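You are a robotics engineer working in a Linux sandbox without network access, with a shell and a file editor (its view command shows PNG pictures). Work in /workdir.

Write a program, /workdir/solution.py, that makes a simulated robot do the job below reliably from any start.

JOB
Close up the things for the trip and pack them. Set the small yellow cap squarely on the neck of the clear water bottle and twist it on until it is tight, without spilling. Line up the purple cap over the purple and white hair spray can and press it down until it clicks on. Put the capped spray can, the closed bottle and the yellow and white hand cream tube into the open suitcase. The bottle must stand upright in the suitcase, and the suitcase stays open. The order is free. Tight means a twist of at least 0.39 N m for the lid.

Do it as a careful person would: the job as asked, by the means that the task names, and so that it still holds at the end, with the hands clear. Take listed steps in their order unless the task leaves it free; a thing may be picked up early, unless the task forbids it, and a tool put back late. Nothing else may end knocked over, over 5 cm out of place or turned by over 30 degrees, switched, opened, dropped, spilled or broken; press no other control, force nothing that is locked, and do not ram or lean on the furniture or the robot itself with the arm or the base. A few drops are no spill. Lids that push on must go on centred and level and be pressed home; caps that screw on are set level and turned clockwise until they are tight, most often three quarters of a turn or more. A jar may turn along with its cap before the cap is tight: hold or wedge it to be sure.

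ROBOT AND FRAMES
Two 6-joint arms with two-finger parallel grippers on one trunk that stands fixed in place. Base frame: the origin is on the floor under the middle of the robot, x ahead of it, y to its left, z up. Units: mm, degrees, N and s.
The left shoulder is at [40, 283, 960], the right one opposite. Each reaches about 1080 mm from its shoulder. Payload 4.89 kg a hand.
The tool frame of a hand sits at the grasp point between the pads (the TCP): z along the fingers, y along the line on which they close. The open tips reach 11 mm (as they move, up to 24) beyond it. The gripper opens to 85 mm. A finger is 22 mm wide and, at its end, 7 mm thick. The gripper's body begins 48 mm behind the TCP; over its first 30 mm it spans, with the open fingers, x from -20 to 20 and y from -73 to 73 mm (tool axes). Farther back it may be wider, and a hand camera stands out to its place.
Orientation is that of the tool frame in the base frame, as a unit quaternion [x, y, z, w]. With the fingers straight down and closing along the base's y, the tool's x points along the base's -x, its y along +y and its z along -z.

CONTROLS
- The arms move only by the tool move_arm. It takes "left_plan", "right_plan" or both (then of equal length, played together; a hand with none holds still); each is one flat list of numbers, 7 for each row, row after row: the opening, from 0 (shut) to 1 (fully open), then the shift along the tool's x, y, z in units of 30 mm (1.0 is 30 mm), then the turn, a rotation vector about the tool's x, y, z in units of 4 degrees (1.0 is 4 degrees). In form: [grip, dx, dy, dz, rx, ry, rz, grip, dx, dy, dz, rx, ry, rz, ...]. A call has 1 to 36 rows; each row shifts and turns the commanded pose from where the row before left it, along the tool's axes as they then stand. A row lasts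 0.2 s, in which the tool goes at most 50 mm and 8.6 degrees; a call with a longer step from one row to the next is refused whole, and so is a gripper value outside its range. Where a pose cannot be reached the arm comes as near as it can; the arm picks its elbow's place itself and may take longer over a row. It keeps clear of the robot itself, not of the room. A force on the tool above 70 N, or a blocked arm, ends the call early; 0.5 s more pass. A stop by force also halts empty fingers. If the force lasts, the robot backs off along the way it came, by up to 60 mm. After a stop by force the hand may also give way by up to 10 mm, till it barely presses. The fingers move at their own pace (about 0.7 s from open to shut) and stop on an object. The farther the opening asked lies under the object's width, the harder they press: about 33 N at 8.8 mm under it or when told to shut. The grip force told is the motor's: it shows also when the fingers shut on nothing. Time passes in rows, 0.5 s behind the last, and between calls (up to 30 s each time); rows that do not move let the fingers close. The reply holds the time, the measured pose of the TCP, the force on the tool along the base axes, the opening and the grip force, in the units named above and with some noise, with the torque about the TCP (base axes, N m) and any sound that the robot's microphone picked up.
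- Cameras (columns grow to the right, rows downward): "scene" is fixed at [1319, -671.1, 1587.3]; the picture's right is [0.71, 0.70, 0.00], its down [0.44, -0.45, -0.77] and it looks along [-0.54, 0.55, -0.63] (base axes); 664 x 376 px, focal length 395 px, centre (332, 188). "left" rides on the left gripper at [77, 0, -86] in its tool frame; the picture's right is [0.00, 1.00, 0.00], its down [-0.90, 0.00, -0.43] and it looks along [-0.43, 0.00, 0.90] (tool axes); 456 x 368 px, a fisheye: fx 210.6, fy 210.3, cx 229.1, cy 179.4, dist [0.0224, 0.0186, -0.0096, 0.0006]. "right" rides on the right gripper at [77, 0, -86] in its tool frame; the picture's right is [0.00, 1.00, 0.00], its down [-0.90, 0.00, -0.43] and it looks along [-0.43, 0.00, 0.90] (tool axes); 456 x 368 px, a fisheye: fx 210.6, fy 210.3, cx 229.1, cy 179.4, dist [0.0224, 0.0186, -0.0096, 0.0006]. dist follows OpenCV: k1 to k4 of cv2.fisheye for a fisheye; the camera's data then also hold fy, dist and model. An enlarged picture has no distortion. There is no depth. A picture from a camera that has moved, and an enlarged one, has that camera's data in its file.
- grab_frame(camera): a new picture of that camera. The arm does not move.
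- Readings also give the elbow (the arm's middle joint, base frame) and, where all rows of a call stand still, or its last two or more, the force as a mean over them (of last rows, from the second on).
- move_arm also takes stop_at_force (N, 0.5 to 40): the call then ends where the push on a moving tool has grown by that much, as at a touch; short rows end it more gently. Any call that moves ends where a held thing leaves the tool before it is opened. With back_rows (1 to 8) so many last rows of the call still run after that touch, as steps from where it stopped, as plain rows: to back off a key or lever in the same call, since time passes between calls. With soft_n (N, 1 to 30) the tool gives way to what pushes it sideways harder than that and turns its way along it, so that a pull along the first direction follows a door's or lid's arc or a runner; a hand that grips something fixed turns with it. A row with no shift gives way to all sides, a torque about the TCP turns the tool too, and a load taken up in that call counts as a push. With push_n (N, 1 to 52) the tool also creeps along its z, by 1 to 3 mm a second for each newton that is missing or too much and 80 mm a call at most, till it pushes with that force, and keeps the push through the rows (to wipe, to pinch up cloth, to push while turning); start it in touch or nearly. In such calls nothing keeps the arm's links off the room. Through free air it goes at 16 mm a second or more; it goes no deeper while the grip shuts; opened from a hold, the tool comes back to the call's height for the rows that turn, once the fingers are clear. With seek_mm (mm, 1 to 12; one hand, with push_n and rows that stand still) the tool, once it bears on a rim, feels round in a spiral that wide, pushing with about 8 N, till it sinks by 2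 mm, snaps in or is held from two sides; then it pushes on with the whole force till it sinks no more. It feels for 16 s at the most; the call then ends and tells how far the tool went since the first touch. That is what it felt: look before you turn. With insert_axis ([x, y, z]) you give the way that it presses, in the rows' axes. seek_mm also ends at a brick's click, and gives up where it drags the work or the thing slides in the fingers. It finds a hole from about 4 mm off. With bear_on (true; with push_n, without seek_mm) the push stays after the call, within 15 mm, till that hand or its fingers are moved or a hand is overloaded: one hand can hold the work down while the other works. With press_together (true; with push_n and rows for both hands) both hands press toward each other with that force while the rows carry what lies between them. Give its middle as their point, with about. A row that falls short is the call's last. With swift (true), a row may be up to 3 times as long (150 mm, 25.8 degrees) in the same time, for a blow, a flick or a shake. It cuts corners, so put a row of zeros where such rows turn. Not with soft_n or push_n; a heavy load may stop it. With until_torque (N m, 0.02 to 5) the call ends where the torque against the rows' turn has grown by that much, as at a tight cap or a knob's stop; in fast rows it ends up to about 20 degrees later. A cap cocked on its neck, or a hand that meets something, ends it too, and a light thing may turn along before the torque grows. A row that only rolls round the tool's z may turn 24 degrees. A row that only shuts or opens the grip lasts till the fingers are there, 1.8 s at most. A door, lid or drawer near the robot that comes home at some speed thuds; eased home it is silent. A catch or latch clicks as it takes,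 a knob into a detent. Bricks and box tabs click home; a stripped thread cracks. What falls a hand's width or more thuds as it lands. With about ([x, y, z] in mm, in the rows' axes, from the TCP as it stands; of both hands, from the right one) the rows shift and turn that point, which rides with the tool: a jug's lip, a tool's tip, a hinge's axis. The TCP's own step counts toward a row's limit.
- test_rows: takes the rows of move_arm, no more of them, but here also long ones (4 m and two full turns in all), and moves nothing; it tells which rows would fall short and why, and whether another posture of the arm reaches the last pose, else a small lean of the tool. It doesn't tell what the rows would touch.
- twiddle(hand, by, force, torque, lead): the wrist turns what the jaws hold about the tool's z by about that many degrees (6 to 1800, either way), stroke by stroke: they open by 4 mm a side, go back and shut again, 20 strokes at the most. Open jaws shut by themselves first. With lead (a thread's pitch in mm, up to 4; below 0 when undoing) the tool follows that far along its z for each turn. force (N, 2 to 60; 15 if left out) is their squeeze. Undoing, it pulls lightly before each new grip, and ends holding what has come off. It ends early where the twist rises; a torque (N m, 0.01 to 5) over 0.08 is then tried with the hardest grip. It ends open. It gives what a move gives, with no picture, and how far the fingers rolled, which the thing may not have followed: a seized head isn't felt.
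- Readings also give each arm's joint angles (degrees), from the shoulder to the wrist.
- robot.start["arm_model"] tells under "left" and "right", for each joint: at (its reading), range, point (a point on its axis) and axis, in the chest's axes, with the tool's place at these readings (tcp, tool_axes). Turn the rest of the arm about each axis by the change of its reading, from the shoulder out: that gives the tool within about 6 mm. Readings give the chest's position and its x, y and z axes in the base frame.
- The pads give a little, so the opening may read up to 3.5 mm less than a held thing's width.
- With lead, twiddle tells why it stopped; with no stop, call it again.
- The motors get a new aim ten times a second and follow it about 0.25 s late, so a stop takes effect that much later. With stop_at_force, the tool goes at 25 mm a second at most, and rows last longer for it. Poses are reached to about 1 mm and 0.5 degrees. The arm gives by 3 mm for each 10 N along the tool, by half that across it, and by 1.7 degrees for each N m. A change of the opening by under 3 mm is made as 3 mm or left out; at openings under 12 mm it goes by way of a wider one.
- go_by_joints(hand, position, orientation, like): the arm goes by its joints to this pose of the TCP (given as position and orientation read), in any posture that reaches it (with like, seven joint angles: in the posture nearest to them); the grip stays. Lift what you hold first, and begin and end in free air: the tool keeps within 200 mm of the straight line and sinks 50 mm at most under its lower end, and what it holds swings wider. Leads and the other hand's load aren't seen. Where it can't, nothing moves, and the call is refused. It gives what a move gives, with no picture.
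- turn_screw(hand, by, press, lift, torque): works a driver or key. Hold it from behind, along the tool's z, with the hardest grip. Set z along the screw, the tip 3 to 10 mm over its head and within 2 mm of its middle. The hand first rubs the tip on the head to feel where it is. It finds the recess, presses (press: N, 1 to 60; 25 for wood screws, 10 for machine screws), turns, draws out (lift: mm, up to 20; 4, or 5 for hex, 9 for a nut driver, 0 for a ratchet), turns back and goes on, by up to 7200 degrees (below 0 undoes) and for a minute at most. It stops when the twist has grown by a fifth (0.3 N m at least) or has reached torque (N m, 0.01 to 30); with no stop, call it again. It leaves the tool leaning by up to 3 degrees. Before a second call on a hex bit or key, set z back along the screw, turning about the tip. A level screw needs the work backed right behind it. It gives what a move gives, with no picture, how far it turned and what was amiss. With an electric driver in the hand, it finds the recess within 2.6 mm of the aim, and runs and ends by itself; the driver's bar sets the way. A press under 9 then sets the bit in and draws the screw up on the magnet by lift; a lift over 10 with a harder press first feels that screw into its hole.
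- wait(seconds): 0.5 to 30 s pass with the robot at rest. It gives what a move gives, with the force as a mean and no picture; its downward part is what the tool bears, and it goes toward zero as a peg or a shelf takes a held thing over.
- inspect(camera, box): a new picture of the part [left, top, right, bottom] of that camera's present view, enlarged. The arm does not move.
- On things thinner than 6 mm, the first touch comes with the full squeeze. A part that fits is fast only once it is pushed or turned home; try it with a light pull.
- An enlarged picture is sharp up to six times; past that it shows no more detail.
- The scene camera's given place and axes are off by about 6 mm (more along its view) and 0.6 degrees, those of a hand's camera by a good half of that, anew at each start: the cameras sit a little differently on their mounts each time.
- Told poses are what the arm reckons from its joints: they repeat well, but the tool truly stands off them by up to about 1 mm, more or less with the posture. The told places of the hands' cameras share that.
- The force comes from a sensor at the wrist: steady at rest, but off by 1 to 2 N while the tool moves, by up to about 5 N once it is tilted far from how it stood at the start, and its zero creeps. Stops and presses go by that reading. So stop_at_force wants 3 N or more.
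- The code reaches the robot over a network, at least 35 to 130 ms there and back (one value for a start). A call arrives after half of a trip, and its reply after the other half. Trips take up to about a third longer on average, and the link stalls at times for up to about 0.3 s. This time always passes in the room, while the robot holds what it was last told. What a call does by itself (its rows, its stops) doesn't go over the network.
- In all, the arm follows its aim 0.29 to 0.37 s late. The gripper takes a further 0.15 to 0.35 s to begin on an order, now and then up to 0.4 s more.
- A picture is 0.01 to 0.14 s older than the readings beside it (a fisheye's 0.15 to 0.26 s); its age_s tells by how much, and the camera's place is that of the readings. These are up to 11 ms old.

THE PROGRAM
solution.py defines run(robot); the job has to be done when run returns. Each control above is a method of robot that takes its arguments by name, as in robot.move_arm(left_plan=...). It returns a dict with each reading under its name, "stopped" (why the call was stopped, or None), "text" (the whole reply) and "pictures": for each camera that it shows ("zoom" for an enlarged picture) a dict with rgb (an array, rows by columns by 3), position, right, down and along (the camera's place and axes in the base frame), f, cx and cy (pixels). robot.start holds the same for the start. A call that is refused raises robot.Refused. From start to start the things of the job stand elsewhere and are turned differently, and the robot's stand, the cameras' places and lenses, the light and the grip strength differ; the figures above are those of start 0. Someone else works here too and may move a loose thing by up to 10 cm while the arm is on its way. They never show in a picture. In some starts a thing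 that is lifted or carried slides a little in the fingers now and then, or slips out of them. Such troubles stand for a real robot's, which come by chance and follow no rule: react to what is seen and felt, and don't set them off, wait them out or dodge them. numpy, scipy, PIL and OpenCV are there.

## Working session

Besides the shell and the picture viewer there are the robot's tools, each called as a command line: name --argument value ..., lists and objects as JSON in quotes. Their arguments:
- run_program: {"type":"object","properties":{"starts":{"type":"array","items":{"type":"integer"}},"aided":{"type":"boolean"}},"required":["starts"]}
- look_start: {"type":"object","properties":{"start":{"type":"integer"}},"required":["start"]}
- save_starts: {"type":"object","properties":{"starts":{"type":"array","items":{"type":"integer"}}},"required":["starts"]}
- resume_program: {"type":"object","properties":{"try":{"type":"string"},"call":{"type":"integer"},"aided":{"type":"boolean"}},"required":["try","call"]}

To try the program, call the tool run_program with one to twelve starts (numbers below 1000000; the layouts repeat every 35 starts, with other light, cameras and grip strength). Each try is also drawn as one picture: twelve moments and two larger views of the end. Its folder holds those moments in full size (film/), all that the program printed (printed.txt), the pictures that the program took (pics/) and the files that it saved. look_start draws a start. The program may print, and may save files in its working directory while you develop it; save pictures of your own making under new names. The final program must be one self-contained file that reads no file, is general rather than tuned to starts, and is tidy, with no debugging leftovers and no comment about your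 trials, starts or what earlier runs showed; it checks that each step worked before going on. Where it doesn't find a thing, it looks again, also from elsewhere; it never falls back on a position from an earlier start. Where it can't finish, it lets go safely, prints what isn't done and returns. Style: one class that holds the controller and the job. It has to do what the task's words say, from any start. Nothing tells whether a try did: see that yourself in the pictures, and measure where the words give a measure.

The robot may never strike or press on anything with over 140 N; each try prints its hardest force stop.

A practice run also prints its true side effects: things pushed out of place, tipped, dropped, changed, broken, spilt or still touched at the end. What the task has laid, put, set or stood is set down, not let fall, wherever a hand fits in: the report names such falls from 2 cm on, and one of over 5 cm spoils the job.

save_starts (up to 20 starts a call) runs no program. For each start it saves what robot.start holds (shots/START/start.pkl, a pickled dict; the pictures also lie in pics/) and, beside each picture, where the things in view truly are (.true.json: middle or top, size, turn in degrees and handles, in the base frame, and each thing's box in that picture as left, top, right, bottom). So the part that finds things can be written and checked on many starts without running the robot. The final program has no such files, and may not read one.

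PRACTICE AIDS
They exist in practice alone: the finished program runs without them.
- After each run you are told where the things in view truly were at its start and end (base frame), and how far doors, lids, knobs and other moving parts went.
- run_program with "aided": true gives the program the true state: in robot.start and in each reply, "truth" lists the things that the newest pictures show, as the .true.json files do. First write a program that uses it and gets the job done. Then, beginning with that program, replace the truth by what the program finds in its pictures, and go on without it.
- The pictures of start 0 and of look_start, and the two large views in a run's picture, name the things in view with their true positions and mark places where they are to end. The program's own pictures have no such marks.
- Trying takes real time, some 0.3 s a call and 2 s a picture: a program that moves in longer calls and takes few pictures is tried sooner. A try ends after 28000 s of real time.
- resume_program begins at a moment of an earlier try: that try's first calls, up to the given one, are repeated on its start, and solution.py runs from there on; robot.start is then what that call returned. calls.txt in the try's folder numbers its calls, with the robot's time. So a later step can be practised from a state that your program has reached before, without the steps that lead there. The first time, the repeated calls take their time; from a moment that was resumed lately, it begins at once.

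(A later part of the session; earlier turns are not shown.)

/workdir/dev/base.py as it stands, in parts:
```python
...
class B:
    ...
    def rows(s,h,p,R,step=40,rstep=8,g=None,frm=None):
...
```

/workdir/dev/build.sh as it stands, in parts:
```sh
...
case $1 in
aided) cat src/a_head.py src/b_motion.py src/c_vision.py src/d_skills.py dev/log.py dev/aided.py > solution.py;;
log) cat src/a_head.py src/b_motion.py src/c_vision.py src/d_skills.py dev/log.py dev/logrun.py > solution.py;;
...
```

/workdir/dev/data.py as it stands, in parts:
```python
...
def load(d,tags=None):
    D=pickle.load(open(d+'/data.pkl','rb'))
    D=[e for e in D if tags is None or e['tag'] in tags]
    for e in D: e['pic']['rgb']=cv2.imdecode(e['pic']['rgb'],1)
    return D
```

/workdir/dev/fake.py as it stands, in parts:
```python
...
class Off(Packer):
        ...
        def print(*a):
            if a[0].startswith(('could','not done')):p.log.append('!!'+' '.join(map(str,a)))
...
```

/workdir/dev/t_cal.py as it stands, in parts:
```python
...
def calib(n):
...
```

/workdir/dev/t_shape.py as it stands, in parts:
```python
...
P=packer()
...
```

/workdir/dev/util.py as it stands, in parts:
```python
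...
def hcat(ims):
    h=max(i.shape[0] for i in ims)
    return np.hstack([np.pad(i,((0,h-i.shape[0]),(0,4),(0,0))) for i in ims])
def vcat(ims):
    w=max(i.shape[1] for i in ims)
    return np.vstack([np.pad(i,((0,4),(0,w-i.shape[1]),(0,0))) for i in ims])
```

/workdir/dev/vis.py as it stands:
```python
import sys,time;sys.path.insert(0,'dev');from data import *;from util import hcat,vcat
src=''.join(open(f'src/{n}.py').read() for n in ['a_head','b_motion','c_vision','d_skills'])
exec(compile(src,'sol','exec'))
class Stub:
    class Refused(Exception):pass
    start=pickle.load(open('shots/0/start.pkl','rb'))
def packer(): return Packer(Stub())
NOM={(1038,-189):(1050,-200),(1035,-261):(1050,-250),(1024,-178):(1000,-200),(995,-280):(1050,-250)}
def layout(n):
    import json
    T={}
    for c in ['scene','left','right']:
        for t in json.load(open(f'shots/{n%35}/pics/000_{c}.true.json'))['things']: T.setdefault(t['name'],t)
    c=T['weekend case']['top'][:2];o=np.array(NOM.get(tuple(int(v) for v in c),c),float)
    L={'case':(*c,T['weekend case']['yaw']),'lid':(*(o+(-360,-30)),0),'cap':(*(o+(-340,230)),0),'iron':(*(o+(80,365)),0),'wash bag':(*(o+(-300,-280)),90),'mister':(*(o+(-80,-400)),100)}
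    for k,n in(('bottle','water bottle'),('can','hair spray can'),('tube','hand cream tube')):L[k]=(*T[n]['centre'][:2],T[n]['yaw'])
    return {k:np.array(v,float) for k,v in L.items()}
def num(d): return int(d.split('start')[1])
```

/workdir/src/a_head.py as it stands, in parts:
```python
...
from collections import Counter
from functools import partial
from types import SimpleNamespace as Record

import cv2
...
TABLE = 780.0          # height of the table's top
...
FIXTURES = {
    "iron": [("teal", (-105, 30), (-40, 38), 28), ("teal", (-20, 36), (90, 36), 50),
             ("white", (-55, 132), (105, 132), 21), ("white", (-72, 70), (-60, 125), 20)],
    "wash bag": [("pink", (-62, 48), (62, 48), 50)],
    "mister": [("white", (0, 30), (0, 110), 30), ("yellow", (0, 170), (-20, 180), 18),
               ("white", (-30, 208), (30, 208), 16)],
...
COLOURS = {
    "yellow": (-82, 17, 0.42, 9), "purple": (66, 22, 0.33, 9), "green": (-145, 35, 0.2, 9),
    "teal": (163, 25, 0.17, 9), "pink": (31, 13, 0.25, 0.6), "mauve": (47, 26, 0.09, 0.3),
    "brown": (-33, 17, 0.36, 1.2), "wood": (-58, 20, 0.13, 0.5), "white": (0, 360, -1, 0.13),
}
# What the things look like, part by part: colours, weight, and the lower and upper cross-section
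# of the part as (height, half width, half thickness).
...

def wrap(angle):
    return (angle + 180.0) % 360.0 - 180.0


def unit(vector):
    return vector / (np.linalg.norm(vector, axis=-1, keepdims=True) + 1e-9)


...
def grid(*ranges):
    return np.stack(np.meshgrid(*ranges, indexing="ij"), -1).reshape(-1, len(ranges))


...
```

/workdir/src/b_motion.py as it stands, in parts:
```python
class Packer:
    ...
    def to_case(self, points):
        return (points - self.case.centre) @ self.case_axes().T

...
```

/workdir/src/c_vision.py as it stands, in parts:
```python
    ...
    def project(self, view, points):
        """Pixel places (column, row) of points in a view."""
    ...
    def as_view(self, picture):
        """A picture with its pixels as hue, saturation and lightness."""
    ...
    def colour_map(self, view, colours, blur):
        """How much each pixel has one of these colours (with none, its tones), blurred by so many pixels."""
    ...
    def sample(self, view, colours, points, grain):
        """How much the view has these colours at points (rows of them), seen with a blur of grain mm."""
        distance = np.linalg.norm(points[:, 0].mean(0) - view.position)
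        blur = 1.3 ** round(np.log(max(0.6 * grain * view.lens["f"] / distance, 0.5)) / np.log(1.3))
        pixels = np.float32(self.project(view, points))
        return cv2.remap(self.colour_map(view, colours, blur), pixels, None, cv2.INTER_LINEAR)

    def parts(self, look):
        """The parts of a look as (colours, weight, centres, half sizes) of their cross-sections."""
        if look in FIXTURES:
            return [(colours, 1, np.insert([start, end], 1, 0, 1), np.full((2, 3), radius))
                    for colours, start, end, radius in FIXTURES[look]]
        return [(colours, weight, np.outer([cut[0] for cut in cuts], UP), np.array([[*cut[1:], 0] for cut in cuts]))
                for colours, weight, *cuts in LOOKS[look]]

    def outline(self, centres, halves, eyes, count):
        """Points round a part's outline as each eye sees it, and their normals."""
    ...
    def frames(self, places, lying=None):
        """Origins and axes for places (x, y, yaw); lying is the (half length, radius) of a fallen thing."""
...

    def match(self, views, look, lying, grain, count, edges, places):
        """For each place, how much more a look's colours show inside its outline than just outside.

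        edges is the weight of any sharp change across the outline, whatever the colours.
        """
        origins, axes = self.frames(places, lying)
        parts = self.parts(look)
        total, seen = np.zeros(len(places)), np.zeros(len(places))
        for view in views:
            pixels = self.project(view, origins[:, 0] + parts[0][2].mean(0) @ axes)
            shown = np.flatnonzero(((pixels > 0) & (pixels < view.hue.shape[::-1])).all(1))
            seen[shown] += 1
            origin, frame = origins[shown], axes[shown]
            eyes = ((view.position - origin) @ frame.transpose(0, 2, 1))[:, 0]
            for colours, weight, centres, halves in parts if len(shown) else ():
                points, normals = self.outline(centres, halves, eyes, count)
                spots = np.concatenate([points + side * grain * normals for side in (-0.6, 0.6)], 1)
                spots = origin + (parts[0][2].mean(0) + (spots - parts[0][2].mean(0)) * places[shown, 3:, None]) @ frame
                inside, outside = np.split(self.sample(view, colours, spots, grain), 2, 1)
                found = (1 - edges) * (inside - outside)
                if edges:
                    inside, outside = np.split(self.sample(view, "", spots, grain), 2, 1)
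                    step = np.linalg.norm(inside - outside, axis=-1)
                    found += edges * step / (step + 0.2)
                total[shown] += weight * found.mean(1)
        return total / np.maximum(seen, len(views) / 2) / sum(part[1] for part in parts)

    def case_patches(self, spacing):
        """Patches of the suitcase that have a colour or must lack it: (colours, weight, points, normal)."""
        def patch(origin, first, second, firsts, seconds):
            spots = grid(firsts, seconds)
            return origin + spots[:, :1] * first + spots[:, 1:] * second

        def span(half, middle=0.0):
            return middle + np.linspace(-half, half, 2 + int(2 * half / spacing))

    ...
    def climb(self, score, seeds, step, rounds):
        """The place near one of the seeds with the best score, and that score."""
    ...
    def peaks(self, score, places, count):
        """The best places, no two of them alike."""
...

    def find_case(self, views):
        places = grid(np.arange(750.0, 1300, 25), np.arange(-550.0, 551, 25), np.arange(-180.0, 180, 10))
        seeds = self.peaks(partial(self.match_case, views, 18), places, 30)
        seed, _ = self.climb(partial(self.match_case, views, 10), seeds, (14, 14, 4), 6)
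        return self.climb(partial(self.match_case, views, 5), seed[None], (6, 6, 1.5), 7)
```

```bash
cd /workdir && python3 - <<'EOF'
s=open('src/a_head.py').read()
a=s.index('# What the things look like');b=s.index('def wrap')
s=s[:a]+'''# What the things look like, part by part: colours, weight, and cross-sections of the part
# from the lowest up, each as (height, half width, half thickness).
LOOKS = {
    "lid": [("yellow", 1, (0, 16, 16), (10.5, 15.3, 15.3))],
    "cap": [("purple", 1, (0, 24, 24), (38, 22.5, 22.5))],
    "bottle": [("white green", 3, (60, 32, 32), (115, 32, 32)), ("yellow", 2, (197.5, 16, 16), (202, 16, 16))],
    "closed bottle": [("white green", 2, (60, 32, 32), (115, 32, 32)), ("yellow", 2, (197.5, 16, 16), (216, 15.5, 15.5))],
    "can": [("purple white", 2, (3, 24, 24), (116, 24, 24)), ("purple", 2, (3, 24, 24), (116, 24, 24)),
            ("white", 1, (141, 10.2, 10.2), (158, 10.2, 10.2))],
    "closed can": [("purple white", 1, (3, 24, 24), (116, 24, 24)), ("purple", 1, (3, 24, 24), (116, 24, 24)),
                   ("purple", 2, (122, 24, 24), (163, 22.5, 22.5))],
    "tube": [("yellow", 1, (0, 19, 19), (24, 19.5, 19.5)),
             ("yellow white", 2, (0, 19, 19), (24, 20, 20), (55, 22, 18), (90, 26, 11), (120, 29, 3), (139, 30, 1))],
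    "top of bottle": [("yellow", 1, (200.5, 16, 16), (202, 16, 16))],
    "top of can": [("white", 2, (138, 16, 16), (139, 16, 16)), ("white", 1, (141, 10.2, 10.2), (158, 10.2, 10.2))],
}


'''+s[b:]
open('src/a_head.py','w').write(s)
EOF
cat > dev/t_over.py <<'EOF'
from t_cal import *
import os
if not os.path.exists('dev/cal.pkl'):
    C={}
    for n in('cap','lid'):
        for k,v in calib(n).items():C[k,v[0]]=v[1]
    pickle.dump(C,open('dev/cal.pkl','wb'))
C=pickle.load(open('dev/cal.pkl','rb'))
def cview(k,e):
    V=P.as_view(e['pic']);V.position=V.position+Rotation.from_quat(e['tool'][1]).apply(C.get((k,e['hand']),np.zeros(3)));return V
def draw(V,look,q,sc=.6):
    im=V.lens['rgb'][...,::-1].copy();o,a=P.frames(q[None])
    eye=(V.position-o[0])@a[0].T
    for _,_,c,h in P.parts(look):
        pts=P.outline(c,h,eye,80)[0][0]
        for u in P.project(V,o[0]+pts@a[0]): cv2.circle(im,tuple(int(round(k)) for k in u),1,(0,0,255),-1)
    return cv2.resize(im[::-1,::-1],None,fx=sc,fy=sc,interpolation=cv2.INTER_AREA)
if __name__=='__main__':
    ims=[]
    for k,n,tag,i in eval(sys.argv[1]):
        L=layout(k);P.case=Record(centre=np.array([*L['case'][:2],780.]),yaw=L['case'][2])
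        e=[e for e in load(f'runs/015_start{k}',(tag,)) if tag!='sight' or e['name']==n][i];T=e['truth'][n]
        ims.append(draw(cview(k,e),('closed ' if n in e['closed'] else '')+n,np.array([*T['centre'][:2],T['yaw'],1]),1))
    cv2.imwrite('view/a.png',vcat([hcat(ims[i:i+4]) for i in range(0,len(ims),4)]))
EOF
python3 dev/t_over.py "[(14,'tube','sight',1),(20,'tube','sight',1),(21,'tube','sight',0),(14,'can','sight',2),(19,'can','sight',1),(14,'can','sight',1),(14,'bottle','sight',1),(14,'bottle','sight',6)]"; python3 - <<'EOF'
import sys;sys.path.insert(0,'/workdir/dev');import os;os.chdir('/workdir')
from t_over import *
ims=[]
for k in(14,15,20,23):
  for e in load(f'runs/015_start{k}',('sight',)):
    if e['name']=='can' and 'tube' in e['truth']:last=e
  L=layout(k);P.case=Record(centre=np.array([*L['case'][:2],780.]),yaw=L['case'][2]);T=last['truth']['tube']
  ims.append(draw(cview(k,last),'tube',np.array([*T['centre'][:2],T['yaw'],1]),1))
a=cv2.imread('view/a.png');cv2.imwrite('view/a.png',vcat([a,hcat(ims)]))
EOF
```

```text
(no output)
```

View /workdir/view/a.png

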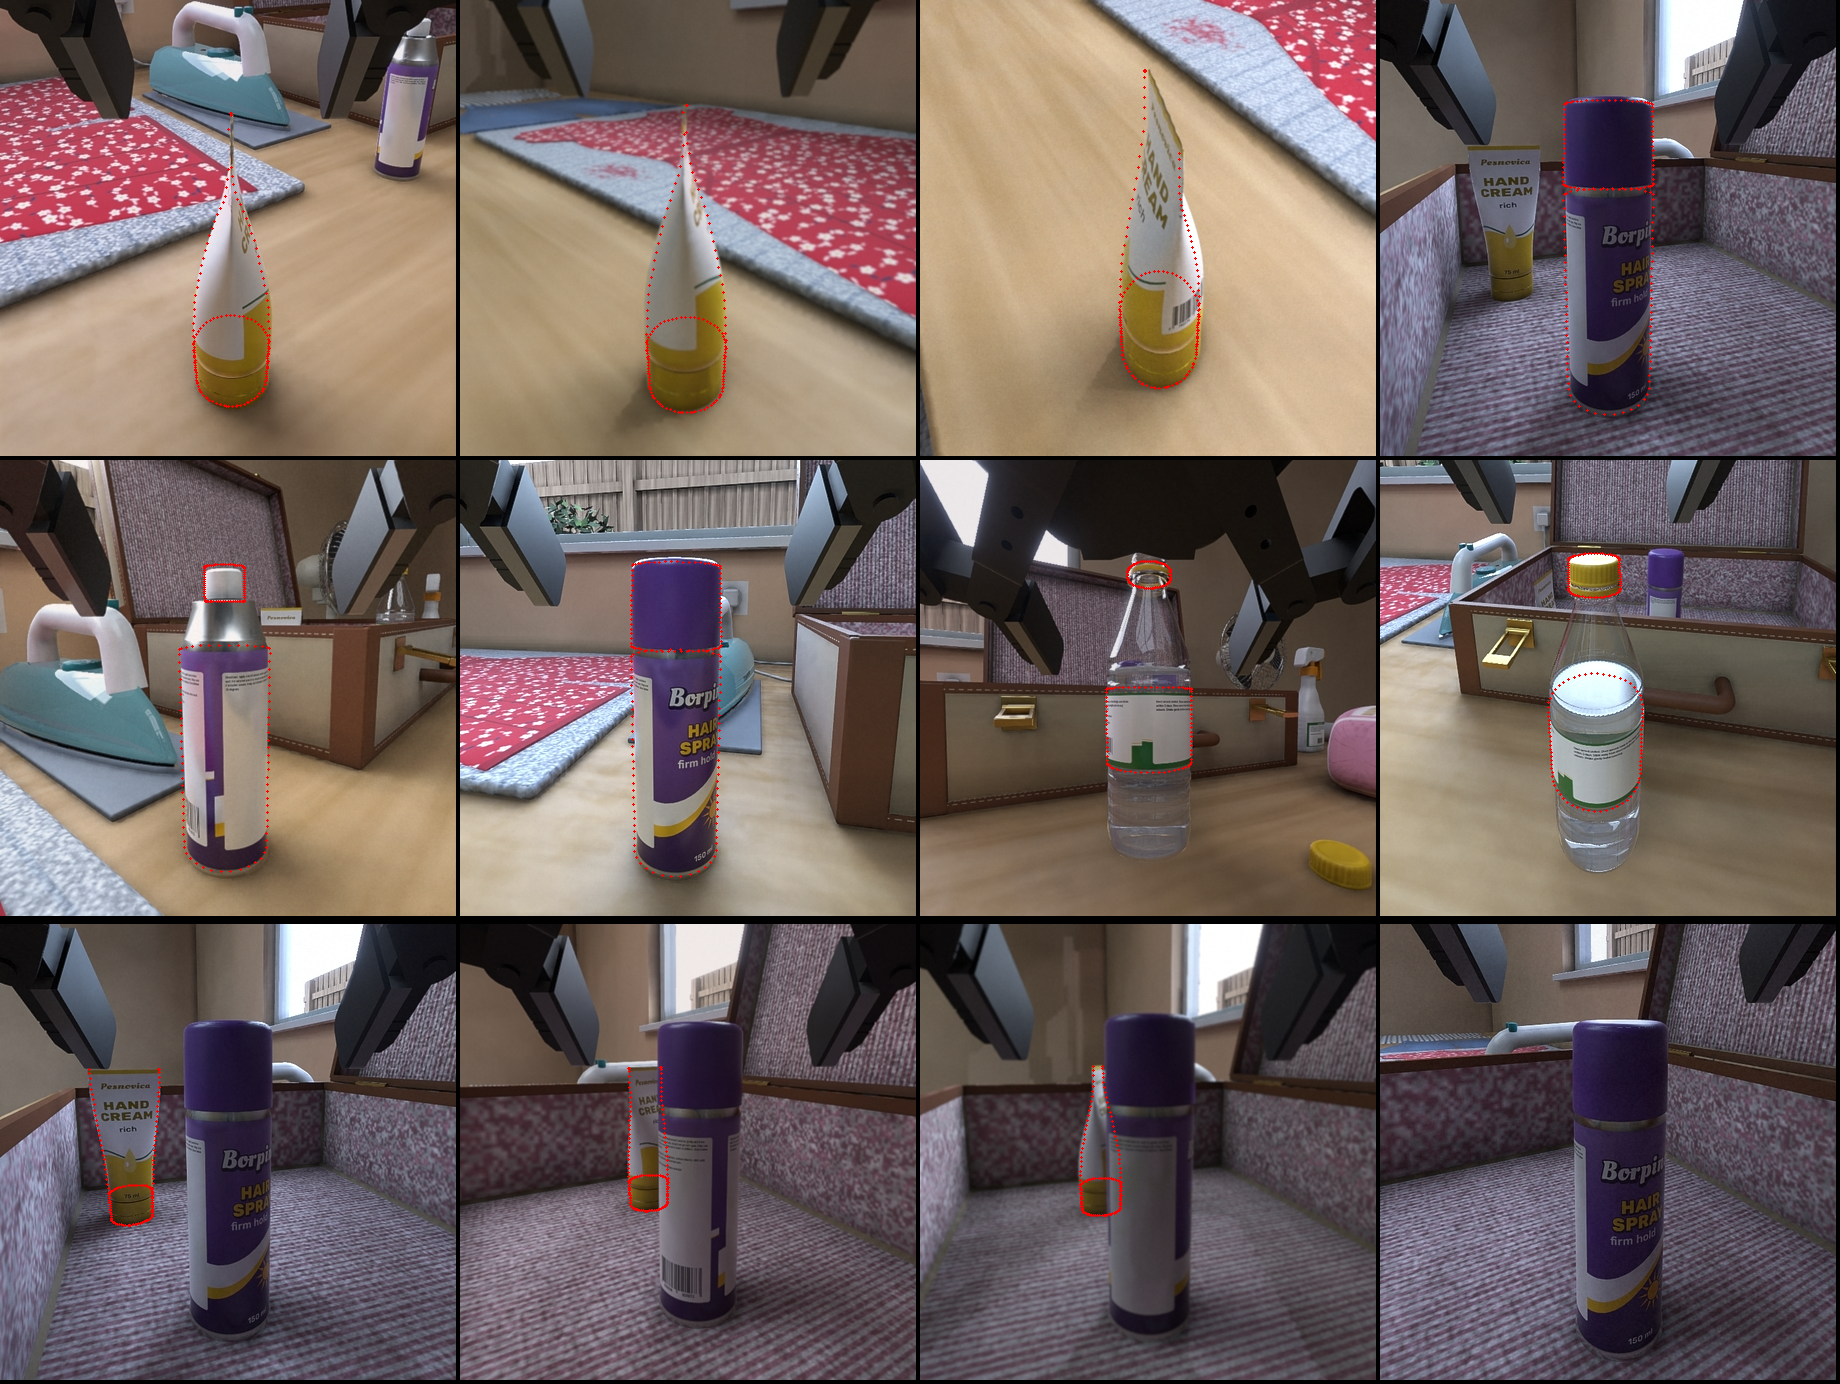

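```bash
cd /workdir && python3 - <<'EOF'
s=open('src/c_vision.py').read()
a=s.index('    def match(self');b=s.index('    def case_patches(self')
s=s[:a]+'''    def match(self, views, look, lying, grain, count, edges, places):
        """For each place, how much more a look's colours show inside its outline than just outside.

        edges is the weight of any sharp change across the outline, whatever the colours.
        """
        origins, axes = self.frames(places, lying)
        parts = self.parts(look)
        total, seen = np.zeros(len(places)), np.zeros(len(places))
        for view, (colours, weight, centres, halves) in product(views, parts):
            middle = centres.mean(0)
            pixels = self.project(view, origins[:, 0] + middle @ axes)
            shown = np.flatnonzero(((pixels > 0) & (pixels < view.hue.shape[::-1])).all(1))
            if not len(shown):
                continue
            origin, frame = origins[shown], axes[shown]
            eyes = ((view.position - origin) @ frame.transpose(0, 2, 1))[:, 0]
            points, normals = self.outline(centres, halves, eyes, count)
            points = middle + (points - middle) * places[shown, 3:, None]
            spots = origin + np.concatenate([points + side * grain * normals for side in (-0.6, 0.6)], 1) @ frame
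            inside, outside = np.split(self.sample(view, colours, spots, grain), 2, 1)
            found = (1 - edges) * (inside - outside)
            if edges:
                inside, outside = np.split(self.sample(view, "", spots, grain), 2, 1)
                step = np.linalg.norm(inside - outside, axis=-1)
                found += edges * step / (step + 0.2)
            total[shown] += weight * found.mean(1)
            seen[shown] += weight
        return total / np.maximum(seen, len(views) * sum(part[1] for part in parts) / 2)

'''+s[b:]
s=s.replace('''    def find_case(self''','''    def locate(self, views, look, place, span, lying=None, scaling=0.0):
        """The best place (x, y, yaw, scale) for a look within span of this one, and how well its colours fit."""
        match = partial(self.match, views, look, lying)
        blur = max(np.linalg.norm(view.position - (*place[:2], TABLE)) / view.lens["f"] for view in views)
        grain = max(span / 4, blur)
        turning = 1.0 if lying or look == "tube" else 0.0
        steps = np.linspace(-span, span, 11)
        yaws = np.arange(0, 360 if lying else 180, 20) if turning else [0]
        seeds = self.peaks(partial(match, grain, 24, 0.3), (*place[:3], 1) + grid(steps, steps, yaws, [0]), 4)
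        found, _ = self.climb(partial(match, max(grain / 2, blur), 48, 0.4), seeds,
                              (grain / 1.5, grain / 1.5, 10 * turning, scaling), 4)
        found, _ = self.climb(partial(match, max(0.8, blur), 100, 0.6), found[None],
                              (grain / 4, grain / 4, 3 * turning, scaling), 7)
        return found, match(max(grain / 2, blur), 48, 0, found[None])[0]

    def find_case(self''')
open('src/c_vision.py','w').write(s)
s=open('src/a_head.py').read()
s=s.replace("from functools import partial\n","from functools import partial\nfrom itertools import product\n")
open('src/a_head.py','w').write(s)
EOF
cat > dev/t_sight.py <<'EOF'
from t_over import *
names=sys.argv[1].split(',');tags=sys.argv[2].split(',')
rng=np.random.default_rng(0)
for n in names:
  for d in sorted(glob.glob('runs/015_start*')):
    k=num(d);L=layout(k);P.case=Record(centre=np.array([*L['case'][:2],780.]),yaw=L['case'][2]);o=[]
    for e in load(d,tags):
        if e['name']!=n or e['pic']['rgb'].mean()>200:continue
        T=e['truth'][n];p=np.array([*T['centre'][:2],T['yaw'],1])
        look=('top of ' if e['tag']=='top' else 'closed ' if n in e['closed'] else '')+n
        V=[cview(k,e)]
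        q,s=P.locate(V,look,p+rng.uniform(-8,8,4)*(1,1,3*(n=='tube'),0),12 if e['tag']=='top' else 20)
        q2,s2=P.locate(V,look,p+(45,45,0,0),20)
        a=unit((p[:2]-V[0].position[:2]));er=(q-p)[:2]
        o.append('%s%s%s%s%.2f/%.2f(%.1f,%.1f%s)'%(e['hand'][0],'' if (k,e['hand']) in C else '!','C' if n in e['closed'] else '','*' if abs(P.to_case(np.array([*p[:2],0]))[0])<160 and abs(P.to_case(np.array([*p[:2],0]))[1])<250 else '',s,s2,er@a,np.cross([*a,0],[*er,0])[2],',%d'%(wrap(2*(q[2]-p[2]))/2) if n=='tube' else ''))
    print(n,k,' '.join(o),flush=True)
EOF
time python3 dev/t_sight.py tube,can,bottle sight;time python3 dev/t_sight.py can,bottle top | awk '{printf "%s ",$3}'; python3 dev/t_sight.py cap,lid sight | awk '{printf "%s ",$3}'
```

```text
tube 14 l0.45/0.07(0.2,-0.1,-25) l0.46/0.01(-1.9,-0.8,5) l*0.18/0.18(18.9,20.6,43)
tube 15 r0.57/0.17(-0.6,0.5,-22) r0.50/0.19(-1.0,0.1,1) r*0.34/0.19(-0.5,-0.5,-1)
tube 16 r0.45/0.02(-0.1,0.3,1) r*0.32/0.10(1.1,-1.5,0)
tube 17 
tube 18 r0.49/0.11(1.9,-0.3,-20) r0.50/0.12(0.0,-0.8,0) r*0.30/0.14(2.2,-1.1,0)
tube 19 r0.57/0.11(1.1,0.3,0) r0.65/0.07(1.0,0.4,0) r*0.35/0.11(2.5,0.2,1)
tube 20 r0.56/0.18(1.4,0.6,-21) r0.49/0.19(0.6,0.8,2) r*0.37/0.14(2.6,0.5,2)
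tube 21 r0.57/0.17(-0.1,-1.6,0) r0.60/0.14(-0.4,-1.3,0) r*0.37/0.26(2.0,-0.6,0)
tube 22 r0.52/0.17(0.4,-0.6,-13) r0.45/0.17(-0.8,-0.8,0) r*0.28/0.25(0.6,-0.9,1)
tube 23 r0.53/0.10(-1.5,-0.3,-1) r0.49/0.02(-1.4,-0.4,1) r*0.32/0.06(-0.8,0.3,18)
tube 24 l0.55/0.05(0.3,0.9,22) l0.50/0.03(-0.8,0.6,0) l*0.14/0.06(7.5,-0.1,0)
tube 25 r0.51/0.15(-0.4,0.4,22) r0.41/0.10(-2.1,1.0,0) r*0.09/0.03(-17.8,1.8,3)
can 14 rC0.24/-0.01(10.2,-1.3) rC0.34/0.12(3.8,0.0) rC*0.43/0.22(3.6,0.3)
can 15 rC0.31/0.01(2.5,-0.4) rC0.31/-0.02(4.3,-1.3) rC*0.36/0.23(2.8,0.6)
can 16 rC0.29/0.19(2.7,-2.3) rC0.35/0.14(3.1,-1.3) rC*0.43/0.13(4.0,-0.3)
can 17 
can 18 rC0.25/0.06(3.5,-1.3) rC0.29/0.12(4.3,-1.2) rC*0.34/0.24(8.9,-1.1)
can 19 l0.16/0.03(7.6,-0.9) l0.24/0.02(2.6,-0.1) l0.14/0.02(3.0,0.3) rC0.25/0.08(2.9,0.3) rC0.27/0.10(3.6,0.9) rC*0.29/0.04(3.8,0.8)
can 20 rC0.26/0.12(3.8,1.6) rC0.34/0.10(6.4,1.0) rC*0.35/0.14(9.8,0.6)
can 21 rC0.29/0.14(2.9,-1.2) rC0.32/0.20(5.0,-1.2) rC*0.38/0.18(7.1,-1.2)
can 22 rC0.40/-0.03(2.6,-1.1) rC0.35/0.03(3.9,-0.7) rC*0.41/0.11(2.7,-0.7)
can 23 rC0.24/0.11(1.7,0.6) rC0.34/0.13(2.7,0.1) rC*0.46/0.21(2.5,1.1)
can 24 
can 25 rC0.42/-0.02(0.4,1.7) rC0.46/-0.04(2.3,2.0) rC*0.37/0.16(1.5,0.4)
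bottle 14 l0.29/-0.00(-0.4,0.8) l0.25/-0.00(4.0,1.0) l0.26/-0.00(3.6,1.1) l0.39/0.00(1.5,0.8) l0.25/-0.01(0.9,-0.6) rC0.44/0.02(1.1,-0.2) rC0.38/0.06(1.6,-0.0) rC*0.44/0.02(0.4,-0.3)
bottle 15 l0.40/0.00(-1.4,-0.8) l0.24/0.05(0.8,0.6) rC0.33/0.11(-0.1,0.1) rC0.33/0.05(1.7,0.0) rC*0.45/0.03(-0.5,-0.4)
bottle 16 l0.40/-0.00(-0.6,-0.2) l0.21/0.01(3.4,-1.3) rC0.32/0.02(2.6,-0.8) rC0.36/0.04(3.3,-0.4) rC*0.46/0.03(3.7,-0.8)
bottle 17 l0.42/0.00(-0.0,0.3) l0.20/0.22(2.7,0.1)
bottle 18 l0.41/0.01(0.3,0.3) l0.18/0.05(3.2,1.1) rC0.48/0.00(3.3,1.1) rC0.50/-0.01(2.6,-0.2) rC*0.47/0.02(1.6,0.2)
bottle 19 l0.19/0.24(2.5,1.5) rC0.46/0.03(1.2,1.1) rC0.42/0.04(2.3,1.6) rC*0.44/0.03(0.1,0.1)
bottle 20 l0.40/-0.00(-0.3,0.9) l0.23/-0.00(3.7,-0.9) l0.27/-0.00(3.7,-0.1) l0.43/0.00(-0.4,1.7) l0.25/0.02(2.7,1.7) rC0.36/0.08(1.3,1.5) rC0.34/0.05(2.0,2.0) rC*0.41/0.04(2.7,1.3)
bottle 21 l0.45/0.00(-0.9,0.1) l0.24/-0.10(4.0,0.9) rC0.42/0.07(2.2,1.0) rC0.39/0.01(2.7,0.1) rC*0.39/0.01(2.2,-0.3)
bottle 22 l0.41/0.00(-1.2,0.9) l0.19/0.01(2.5,1.0) rC0.40/0.09(2.1,-0.8) rC0.38/0.06(2.9,-0.9) rC*0.46/0.01(1.2,-1.1)
bottle 23 l0.42/-0.00(0.9,0.3) l0.19/0.03(3.0,2.3) rC0.40/0.11(0.0,1.1) rC0.33/0.03(-1.7,0.1) rC*0.47/0.04(-1.5,0.1)
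bottle 24 l0.43/0.00(0.1,1.2) l0.21/0.04(2.4,2.0) rC0.39/0.07(-0.5,0.8) rC0.40/0.03(0.5,0.6) rC*0.44/0.03(1.0,-0.0)
bottle 25 l0.40/0.09(1.0,0.1) l0.23/0.11(4.3,1.1) rC0.48/0.00(-0.8,0.1) rC0.45/0.01(-1.4,-0.2) rC*0.41/0.02(-0.8,0.8)
l0.47/-0.00(0.0,0.5) l0.48/0.00(-0.7,-0.2) l0.42/-0.01(-0.4,-0.5) l0.46/-0.02(-0.0,0.3) l0.37/0.00(-0.3,-0.4) l0.46/0.09(-0.5,-0.5) l0.39/-0.00(0.4,0.3) l0.48/0.03(-0.4,-0.8) l0.51/-0.02(-0.6,0.4) l0.47/-0.01(-0.5,1.3) l0.29/-0.01(-0.1,-0.5) l0.44/-0.00(-0.2,-0.0) r0.34/-0.00(1.0,0.8) r0.35/-0.00(-0.1,1.3) r0.35/0.00(-1.8,1.1)  r0.38/-0.00(-0.1,-0.7) r0.37/-0.00(0.7,-0.7) r0.41/0.00(0.9,-0.9) r0.37/-0.00(-1.0,0.0) r0.35/-0.01(-0.1,1.1) r0.34/-0.00(1.4,0.3) r0.34/-0.00(0.9,0.8) r0.34/-0.00(0.9,0.3) l0.48/0.01(0.5,0.6) l0.37/-0.01(-0.6,-0.2) l0.46/-0.01(0.1,-0.5) l0.64/0.12(0.3,0.6) l0.57/0.01(0.6,-0.0) l0.37/-0.01(0.3,0.1) l0.37/-0.02(0.5,-0.2) l0.40/-0.01(-0.2,-0.5) l0.35/-0.01(0.3,0.0) l0.51/0.01(-0.7,1.1) l0.46/-0.01(0.6,0.3) l0.55/0.01(0.3,0.0) r0.71/-0.05(0.2,-0.4) r0.64/-0.01(-0.6,-0.0) r0.71/-0.07(0.7,-0.5)  r0.66/-0.05(-0.2,-1.1) r0.66/-0.07(-0.7,0.0) r0.61/-0.08(0.8,0.6) r0.71/-0.04(-0.1,-0.7) r0.69/-0.03(-0.3,-0.8) r0.71/-0.06(0.1,0.2) r0.64/-0.06(-0.5,0.5) l0.74/-0.00(-0.0,-0.7) 
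real	0m18.907s
user	0m18.639s
sys	0m0.210s

real	0m3.530s
user	0m3.443s
sys	0m0.224s
```

```bash
cd /workdir && sed -i 's/(1024,-178):(1000,-200)/(1024,-178):(1050,-200)/' dev/vis.py && cat > dev/t_things.py <<'EOF'
from vis import *
which=sys.argv[1];names=sys.argv[2:] or ['bottle','can','tube','cap','lid','iron','wash bag','mister']
E={n:[] for n in names}
for d in sorted(glob.glob('runs/01[56]_start*')):
    P=packer();D=load(d,('survey',));L=layout(num(d));t=time.time();o=[]
    V=[P.as_view(e['pic']) for e in D if (('model' in e['pic']) in {'f':[True],'z':[False],'a':[True,False]}[which]) and e['pic']['rgb'].mean()<200]
    for n in names:
        yaws={'tube':[0,60,120],'iron':np.arange(0,360,45),'wash bag':[0,45,90,135],'mister':[0,90,180,270]}.get(n,[0]);sp=30 if n in('iron','wash bag') else 14
        G=grid(np.arange(520.,1250,sp),np.arange(-750.,650,sp),yaws,[1])
        seeds=P.peaks(partial(P.match,V,n,None,9,12,0),G,8)
        R=[P.climb(partial(P.match,V,n,None,4,40,0),s[None],(sp*.6,sp*.6,20 if len(yaws)>1 else 0,0),7) for s in seeds]
        R=[(p[:3],s) for p,s in R]
        tol=60 if n in FIXTURES else 25
        good=[(s,p) for p,s in R if np.linalg.norm((p-L[n])[:2])<tol];bad=[(s,p) for p,s in R if np.linalg.norm((p-L[n])[:2])>=tol]
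        g=max(good,key=lambda a:a[0]) if good else (0,L[n]*0);b=max(bad,key=lambda a:a[0]) if bad else (0,L[n]*0)
        e=g[1]-L[n];e[2]=wrap(2*e[2])/2;who=min(L,key=lambda k:np.linalg.norm((L[k]-b[1])[:2]));who=who[:3] if np.linalg.norm((L[who]-b[1])[:2])<50 else '?'
        E[n].append('%.2f/%.2f%s(%d,%d%s)'%(g[0],b[0],who,e[0],e[1],',%d'%e[2] if len(yaws)>1 else ''))
    print(num(d),'%.0fs'%(time.time()-t),end=' ',flush=True)
print()
for n in names:print(n,' '.join(E[n]))
EOF
cat > dev/t_case2.py <<'EOF'
from t_over import *
for off in(0,-.5):
  for which in('f','z'):
    E=[]
    for d in sorted(glob.glob('runs/015_start*')):
        k=num(d);D=load(d,('survey',));L=layout(k)
        V=[cview(k,e) for e in D if ('model' in e['pic'])==(which=='f') and e['pic']['rgb'].mean()<200]
        for v in V:v.lens['cx']+=off;v.lens['cy']+=off
        P.case=None
        p,s=P.climb(partial(P.match_case,V,5),L['case'][None],(6,6,1.5),8);E.append(p-L['case'])
    E=np.array(E);print(off,which,E.mean(0).round(1),E.std(0).round(1),np.abs(E).max(0).round(1))
EOF
(time python3 dev/t_things.py z) 2>&1 & python3 dev/t_case2.py; wait
```

```text
14 7s 15 6s 0 f [ 1.  -2.9  0. ] [2.4 2.3 0.6] [4.8 6.7 1.3]
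0 z [1.7 0.5 0.3] [2.6 2.5 0.3] [6.2 6.8 0.9]
-0.5 f [ 3.2 -1.4  0.1] [2.5 2.3 0.6] [7.6 5.3 1.3]
-0.5 z [3.4 1.1 0.3] [2.7 2.3 0.3] [8.4 6.8 1. ]
16 6s 17 3s 18 6s 19 6s 20 6s 21 6s 22 6s 23 6s 24 6s 25 6s 39 6s 4 6s 
bottle 0.21/0.14tub(0,4) 0.30/0.10?(9,1) 0.25/0.13tub(4,3) 0.44/0.21bot(2,-7) 0.25/0.11mis(-1,1) 0.27/0.14?(4,-9) 0.22/0.16bot(0,4) 0.24/0.09?(-2,-3) 0.25/0.14tub(1,1) 0.27/0.12tub(2,1) 0.29/0.13tub(2,-3) 0.26/0.12?(-1,-2) 0.22/0.11tub(0,-9) 0.19/0.13bot(2,1)
can 0.14/0.15cap(0,0) 0.12/0.18cap(12,2) 0.24/0.19cap(3,2) 0.17/0.21cap(6,-10) 0.12/0.16cap(2,0) 0.09/0.12cap(0,3) 0.19/0.15cap(1,4) 0.11/0.17cap(4,-4) 0.17/0.18cap(4,-1) 0.20/0.15cap(0,7) 0.13/0.19cap(8,-3) 0.22/0.16cap(6,7) 0.11/0.12cap(6,-1) 0.14/0.13cap(7,-3)
tube 0.43/0.29tub(-5,-2,1) 0.46/0.21lid(7,0,0) 0.49/0.22can(0,0,0) 0.50/0.24bot(1,-5,3) 0.38/0.23lid(0,-2,1) 0.47/0.16lid(-4,0,1) 0.50/0.20lid(-4,5,-3) 0.26/0.16lid(2,0,17) 0.49/0.15bot(1,2,-2) 0.39/0.16lid(-4,0,-2) 0.33/0.18bot(6,0,5) 0.40/0.17lid(0,-4,2) 0.42/0.16bot(4,-8,-1) 0.43/0.17bot(4,0,-1)
cap 0.52/0.16can(-1,3) 0.52/0.08?(8,0) 0.47/0.07?(5,0) 0.65/0.26cap(6,-9) 0.51/0.08?(0,-3) 0.24/0.09cap(2,-9) 0.48/0.06?(0,6) 0.50/0.13?(-2,-5) 0.56/0.11can(1,0) 0.38/0.18?(-1,3) 0.58/0.09?(4,-3) 0.46/0.11?(1,-4) 0.37/0.09?(0,-4) 0.37/0.09?(2,0)
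lid 0.52/0.31tub(0,3) 0.47/0.32tub(8,0) 0.54/0.38tub(6,0) 0.54/0.33tub(3,-14) 0.55/0.34tub(0,-2) 0.30/0.34tub(0,3) 0.44/0.33tub(0,4) 0.37/0.25tub(-3,-4) 0.29/0.30tub(-1,-2) 0.24/0.32tub(-4,-1) 0.56/0.26tub(2,-3) 0.53/0.35tub(0,-4) 0.25/0.24tub(3,-2) 0.24/0.23tub(4,1)
iron 0.13/0.09?(2,-3,-2) 0.14/0.12?(12,-1,-2) 0.16/0.10?(8,4,2) 0.24/0.17?(6,-3,0) 0.13/0.11?(-3,5,3) 0.17/0.09?(0,4,0) 0.17/0.11?(0,7,0) 0.13/0.08?(9,-4,0) 0.15/0.08?(4,-2,-2) 0.13/0.11?(3,-1,-2) 0.15/0.14?(13,0,2) 0.14/0.12?(2,-3,-1) 0.08/0.08?(0,-1,0) 0.06/0.08?(0,4,2)
wash bag 0.16/0.11?(2,42,4) 0.19/0.11?(11,5,0) 0.18/0.08?(8,35,8) 0.22/0.18?(17,16,19) 0.14/0.12?(-6,-35,14) 0.14/0.12?(7,-6,0) 0.19/0.15?(-2,39,0) 0.21/0.13?(-7,12,1) 0.19/0.11?(0,-17,0) 0.15/0.00?(3,-50,15) 0.14/0.13?(3,-47,7) 0.17/0.00?(-24,54,-83) 0.14/0.12?(-46,-28,0) 0.15/0.11?(-19,54,-72)
mister 0.14/0.10bot(-16,33,5) 0.11/0.00?(21,-11,3) 0.14/0.00?(6,2,-1) 0.15/0.13?(23,-35,0) 0.17/0.09bot(-12,20,9) 0.12/0.00?(6,10,9) 0.10/0.12bot(-9,35,5) 0.15/0.00?(-7,6,5) 0.16/0.00?(-6,11,6) 0.13/0.00?(2,7,7) 0.14/0.00?(-2,13,5) 0.14/0.11bot(-2,-1,10) 0.00/0.10bot(-970,650,80) 0.00/0.10bot(-970,650,80)

real	1m23.238s
user	1m20.869s
sys	0m0.436s
```

```bash
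cd /workdir && cat > dev/t_maps.py <<'EOF'
from vis import *
n=sys.argv[1];cols=sys.argv[2].split(',');rows=[]
P=packer()
for k in eval(sys.argv[3]):
    d=glob.glob(f'runs/01[56]_start{k}')[0];L=layout(k);row=[]
    for e in load(d,('survey',)):
        if 'model' in e['pic']:continue
        V=P.as_view(e['pic']);u=P.project(V,np.array([*L[n][:2],860.]))
        if not(20<u[0]<436 and 20<u[1]<436):continue
        im=[e['pic']['rgb'][...,::-1]]+[np.dstack([(P.colour_map(V,c,0.5)*255).astype(np.uint8)]*3) for c in cols]
        row.append(hcat([cv2.resize(cv2.getRectSubPix(np.ascontiguousarray(i),(70,110),tuple(map(float,u)))[::-1,::-1],None,fx=1.6,fy=1.6) for i in im]))
    rows.append(hcat(row[:5]))
cv2.imwrite('view/a.png',vcat(rows))
EOF
python3 dev/t_maps.py can purple,white "(15,18,19,21,24,39)"
```

```text
(no output)
```

View /workdir/view/a.png

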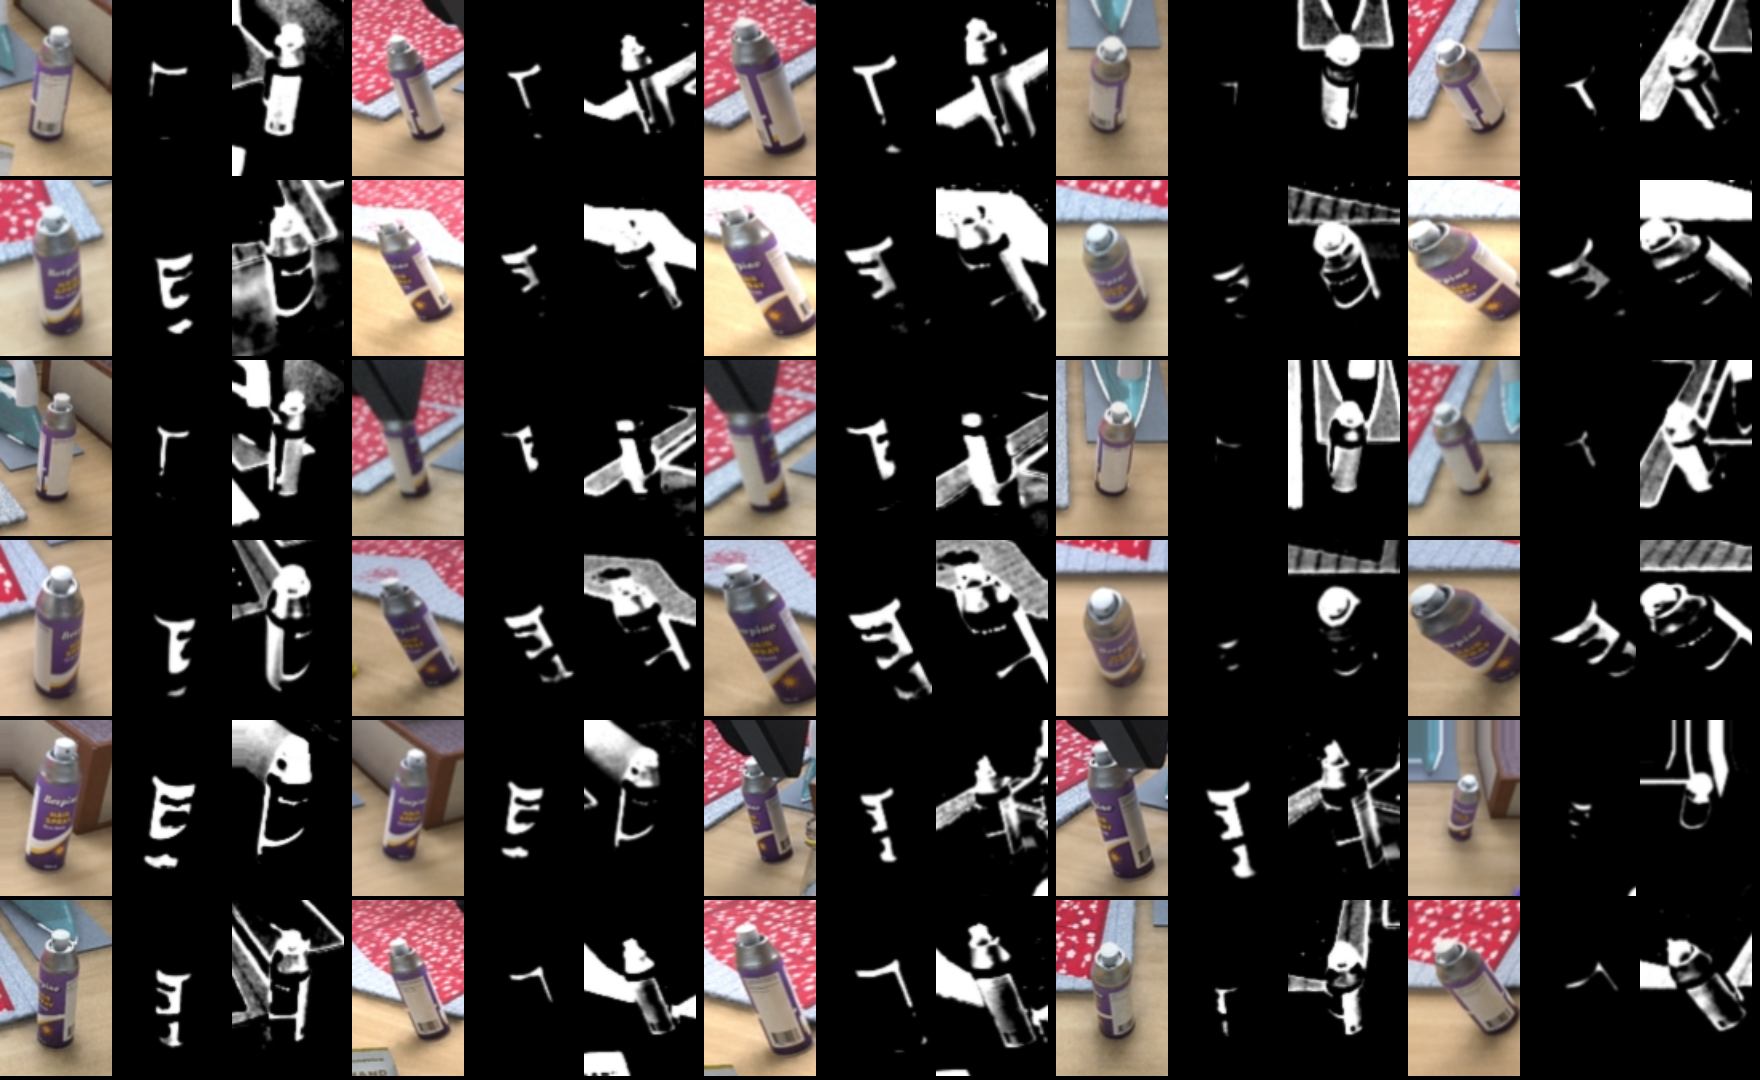

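```bash
cd /workdir && python3 - <<'EOF'
s=open('src/c_vision.py').read()
s=s.replace('''            return [(colours, 1, np.insert([start, end], 1, 0, 1), np.full((2, 3), radius))
                    for colours, start, end, radius in FIXTURES[look]]
''','''            rods = [(colours, np.insert(ends, 1, 0, 1), radius) for colours, *ends, radius in FIXTURES[look]]
            return [(colours, 1, ends + 0.7 * radius * unit(ends - ends[::-1]), np.full((2, 3), radius))
                    for colours, ends, radius in rods]
''')
open('src/c_vision.py','w').write(s)
EOF
cat > dev/t_var.py <<'EOF'
from vis import *
P=packer();S=[]
for d in sorted(glob.glob('runs/01[56]_start*')):
    S.append((layout(num(d)),[P.as_view(e['pic']) for e in load(d,('survey',)) if 'model' not in e['pic'] and e['pic']['rgb'].mean()<200]))
def test(n,look,ew=0,sp=14,yaws=[0],tol=25):
    R=[]
    for L,V in S:
        G=grid(np.arange(520.,1250,sp),np.arange(-750.,650,sp),yaws,[1])
        for k in('cap','tube','bottle','lid','can'):
            if k!=n and n not in FIXTURES:G=G[np.linalg.norm(G[:,:2]-L[k][:2],axis=1)>48]
        seeds=P.peaks(partial(P.match,V,look,None,9,12,0),G,6)
        F=[P.climb(partial(P.match,V,look,None,4,40,ew),s[None],(sp*.5,sp*.5,20*(len(yaws)>1),0),5) for s in seeds]
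        F=[(np.linalg.norm(p[:2]-L[n][:2]),s) for p,s in F]
        R.append((max([s for d,s in F if d<tol]+[0]),max([s for d,s in F if d>=2*tol]+[0]),min(F,key=lambda f:-f[1])[0]))
        for v in V:v.maps={}
    R=np.array(R);print('  true',(R[:,0]*100).astype(int),'\n  false',(R[:,1]*100).astype(int),'err',R[:,2].astype(int),flush=True)
if __name__=='__main__':
  COLOURS['plum']=(45,42,0.14,9);COLOURS['plum2']=(42,40,0.2,1.0);COLOURS['pale']=(0,360,-1,0.17)
  body=((3,23.3,23.3),(116,23.3,23.3));band=((100,23.3,23.3),(117,23.3,23.3));top=((124,20,20),(143,15,15),(158,10,10));btn=((141,12,12),(158,10.2,10.2))
  V_=[[("purple white",2,*body),("purple",2,*body),("white",1,*btn)],
     [("plum white",2,*body),("plum",2,*body),("white",1,*btn)],
     [("plum2 pale",2,*body),("plum2",2,*body),("purple",1,*band),("white",1,*btn)],
     [("plum pale",2,*body),("plum",1,*body),("plum",2,*band),("white",1,*top)]]
  for i,v in list(enumerate(V_))[int(sys.argv[1])::2]:
    LOOKS['x']=v
    for ew in(0,.4):print(i,ew);test('can','x',ew)
EOF
python3 dev/t_var.py 0 > view/o0.txt & python3 dev/t_var.py 1 > view/o1.txt; wait; cat view/o0.txt view/o1.txt
```

```text
0 0
  true [14 12 23 17 12  9 19 11 17 21 13 21 10 15] 
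  false [10  9  9  9  9  7  7  9  9 11  8  7  5  5] err [ 0 11  3 10  2  3  6  7  4  5  9  8  6  7]
0 0.4
  true [26 21 33 26 24 19 28 22 28 30 24 30 23 24] 
  false [17 16 17 16 16 13 13 18 17 19 15 15 13 12] err [ 2 10  4  3  2  4  6  5  3  4  6  4  8  7]
2 0
  true [18 16 29 23 21  9 22 16 24 26 19 23 12 12] 
  false [10  8 10 14  9  8  8  9  9 10  9  8  9  8] err [ 4  9  4  3  4  8  7  4  2  5  5  4 11  7]
2 0.4
  true [29 23 36 30 29 19 30 25 33 33 28 31 25 23] 
  false [15 15 17 20 14 15 18 14 16 16 15 15 13 12] err [4 8 5 3 4 5 7 4 3 5 5 5 9 7]
1 0
  true [25 15 33 26 26 12 24 18 28 32 25 31 13 17] 
  false [12 10 12 18 11 11 10 11 10 13 11 11 11 12] err [4 9 5 3 3 0 7 3 3 5 6 4 8 7]
1 0.4
  true [33 23 39 32 32 21 31 26 35 37 32 36 25 27] 
  false [17 16 18 22 15 17 18 18 17 18 17 17 14 19] err [3 9 5 3 3 5 7 5 2 4 5 5 9 7]
3 0
  true [18 18 33 26 24 13 26 14 24 26 20 30 11 13] 
  false [11 12 12 17 11  9 11 12 11 11 10 12 11  9] err [ 4 10  4  1  3  4  7 18  3  4  5  5 12  6]
3 0.4
  true [29 25 38 32 30 20 32 25 32 33 29 35 24 24] 
  false [15 16 17 23 15 14 18 16 15 16 16 15 18 13] err [3 9 3 1 3 3 7 4 3 4 5 5 9 6]
```

```bash
cd /workdir && python3 - <<'EOF'
import sys;sys.path.insert(0,'dev')
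from vis import *
D=[e for e in load('runs/015_start17') if e['hand']=='right']
D=[D[0],D[1],D[4]]+[e for e in D if e['tag'] in('sight','pin1','top')][:9]
ims=[]
for e in D:
    im=cv2.resize(e['pic']['rgb'][::-1,::-1,::-1].copy(),None,fx=.55,fy=.55,interpolation=cv2.INTER_AREA)
    cv2.putText(im,f"{e['tag']} {e['name']} {e['pic']['rgb'].mean():.0f}",(2,12),0,0.45,(0,0,255));ims.append(im)
cv2.imwrite('view/a.png',vcat([hcat(ims[i:i+6]) for i in range(0,len(ims),6)]))
EOF
```

```text
(no output)
```

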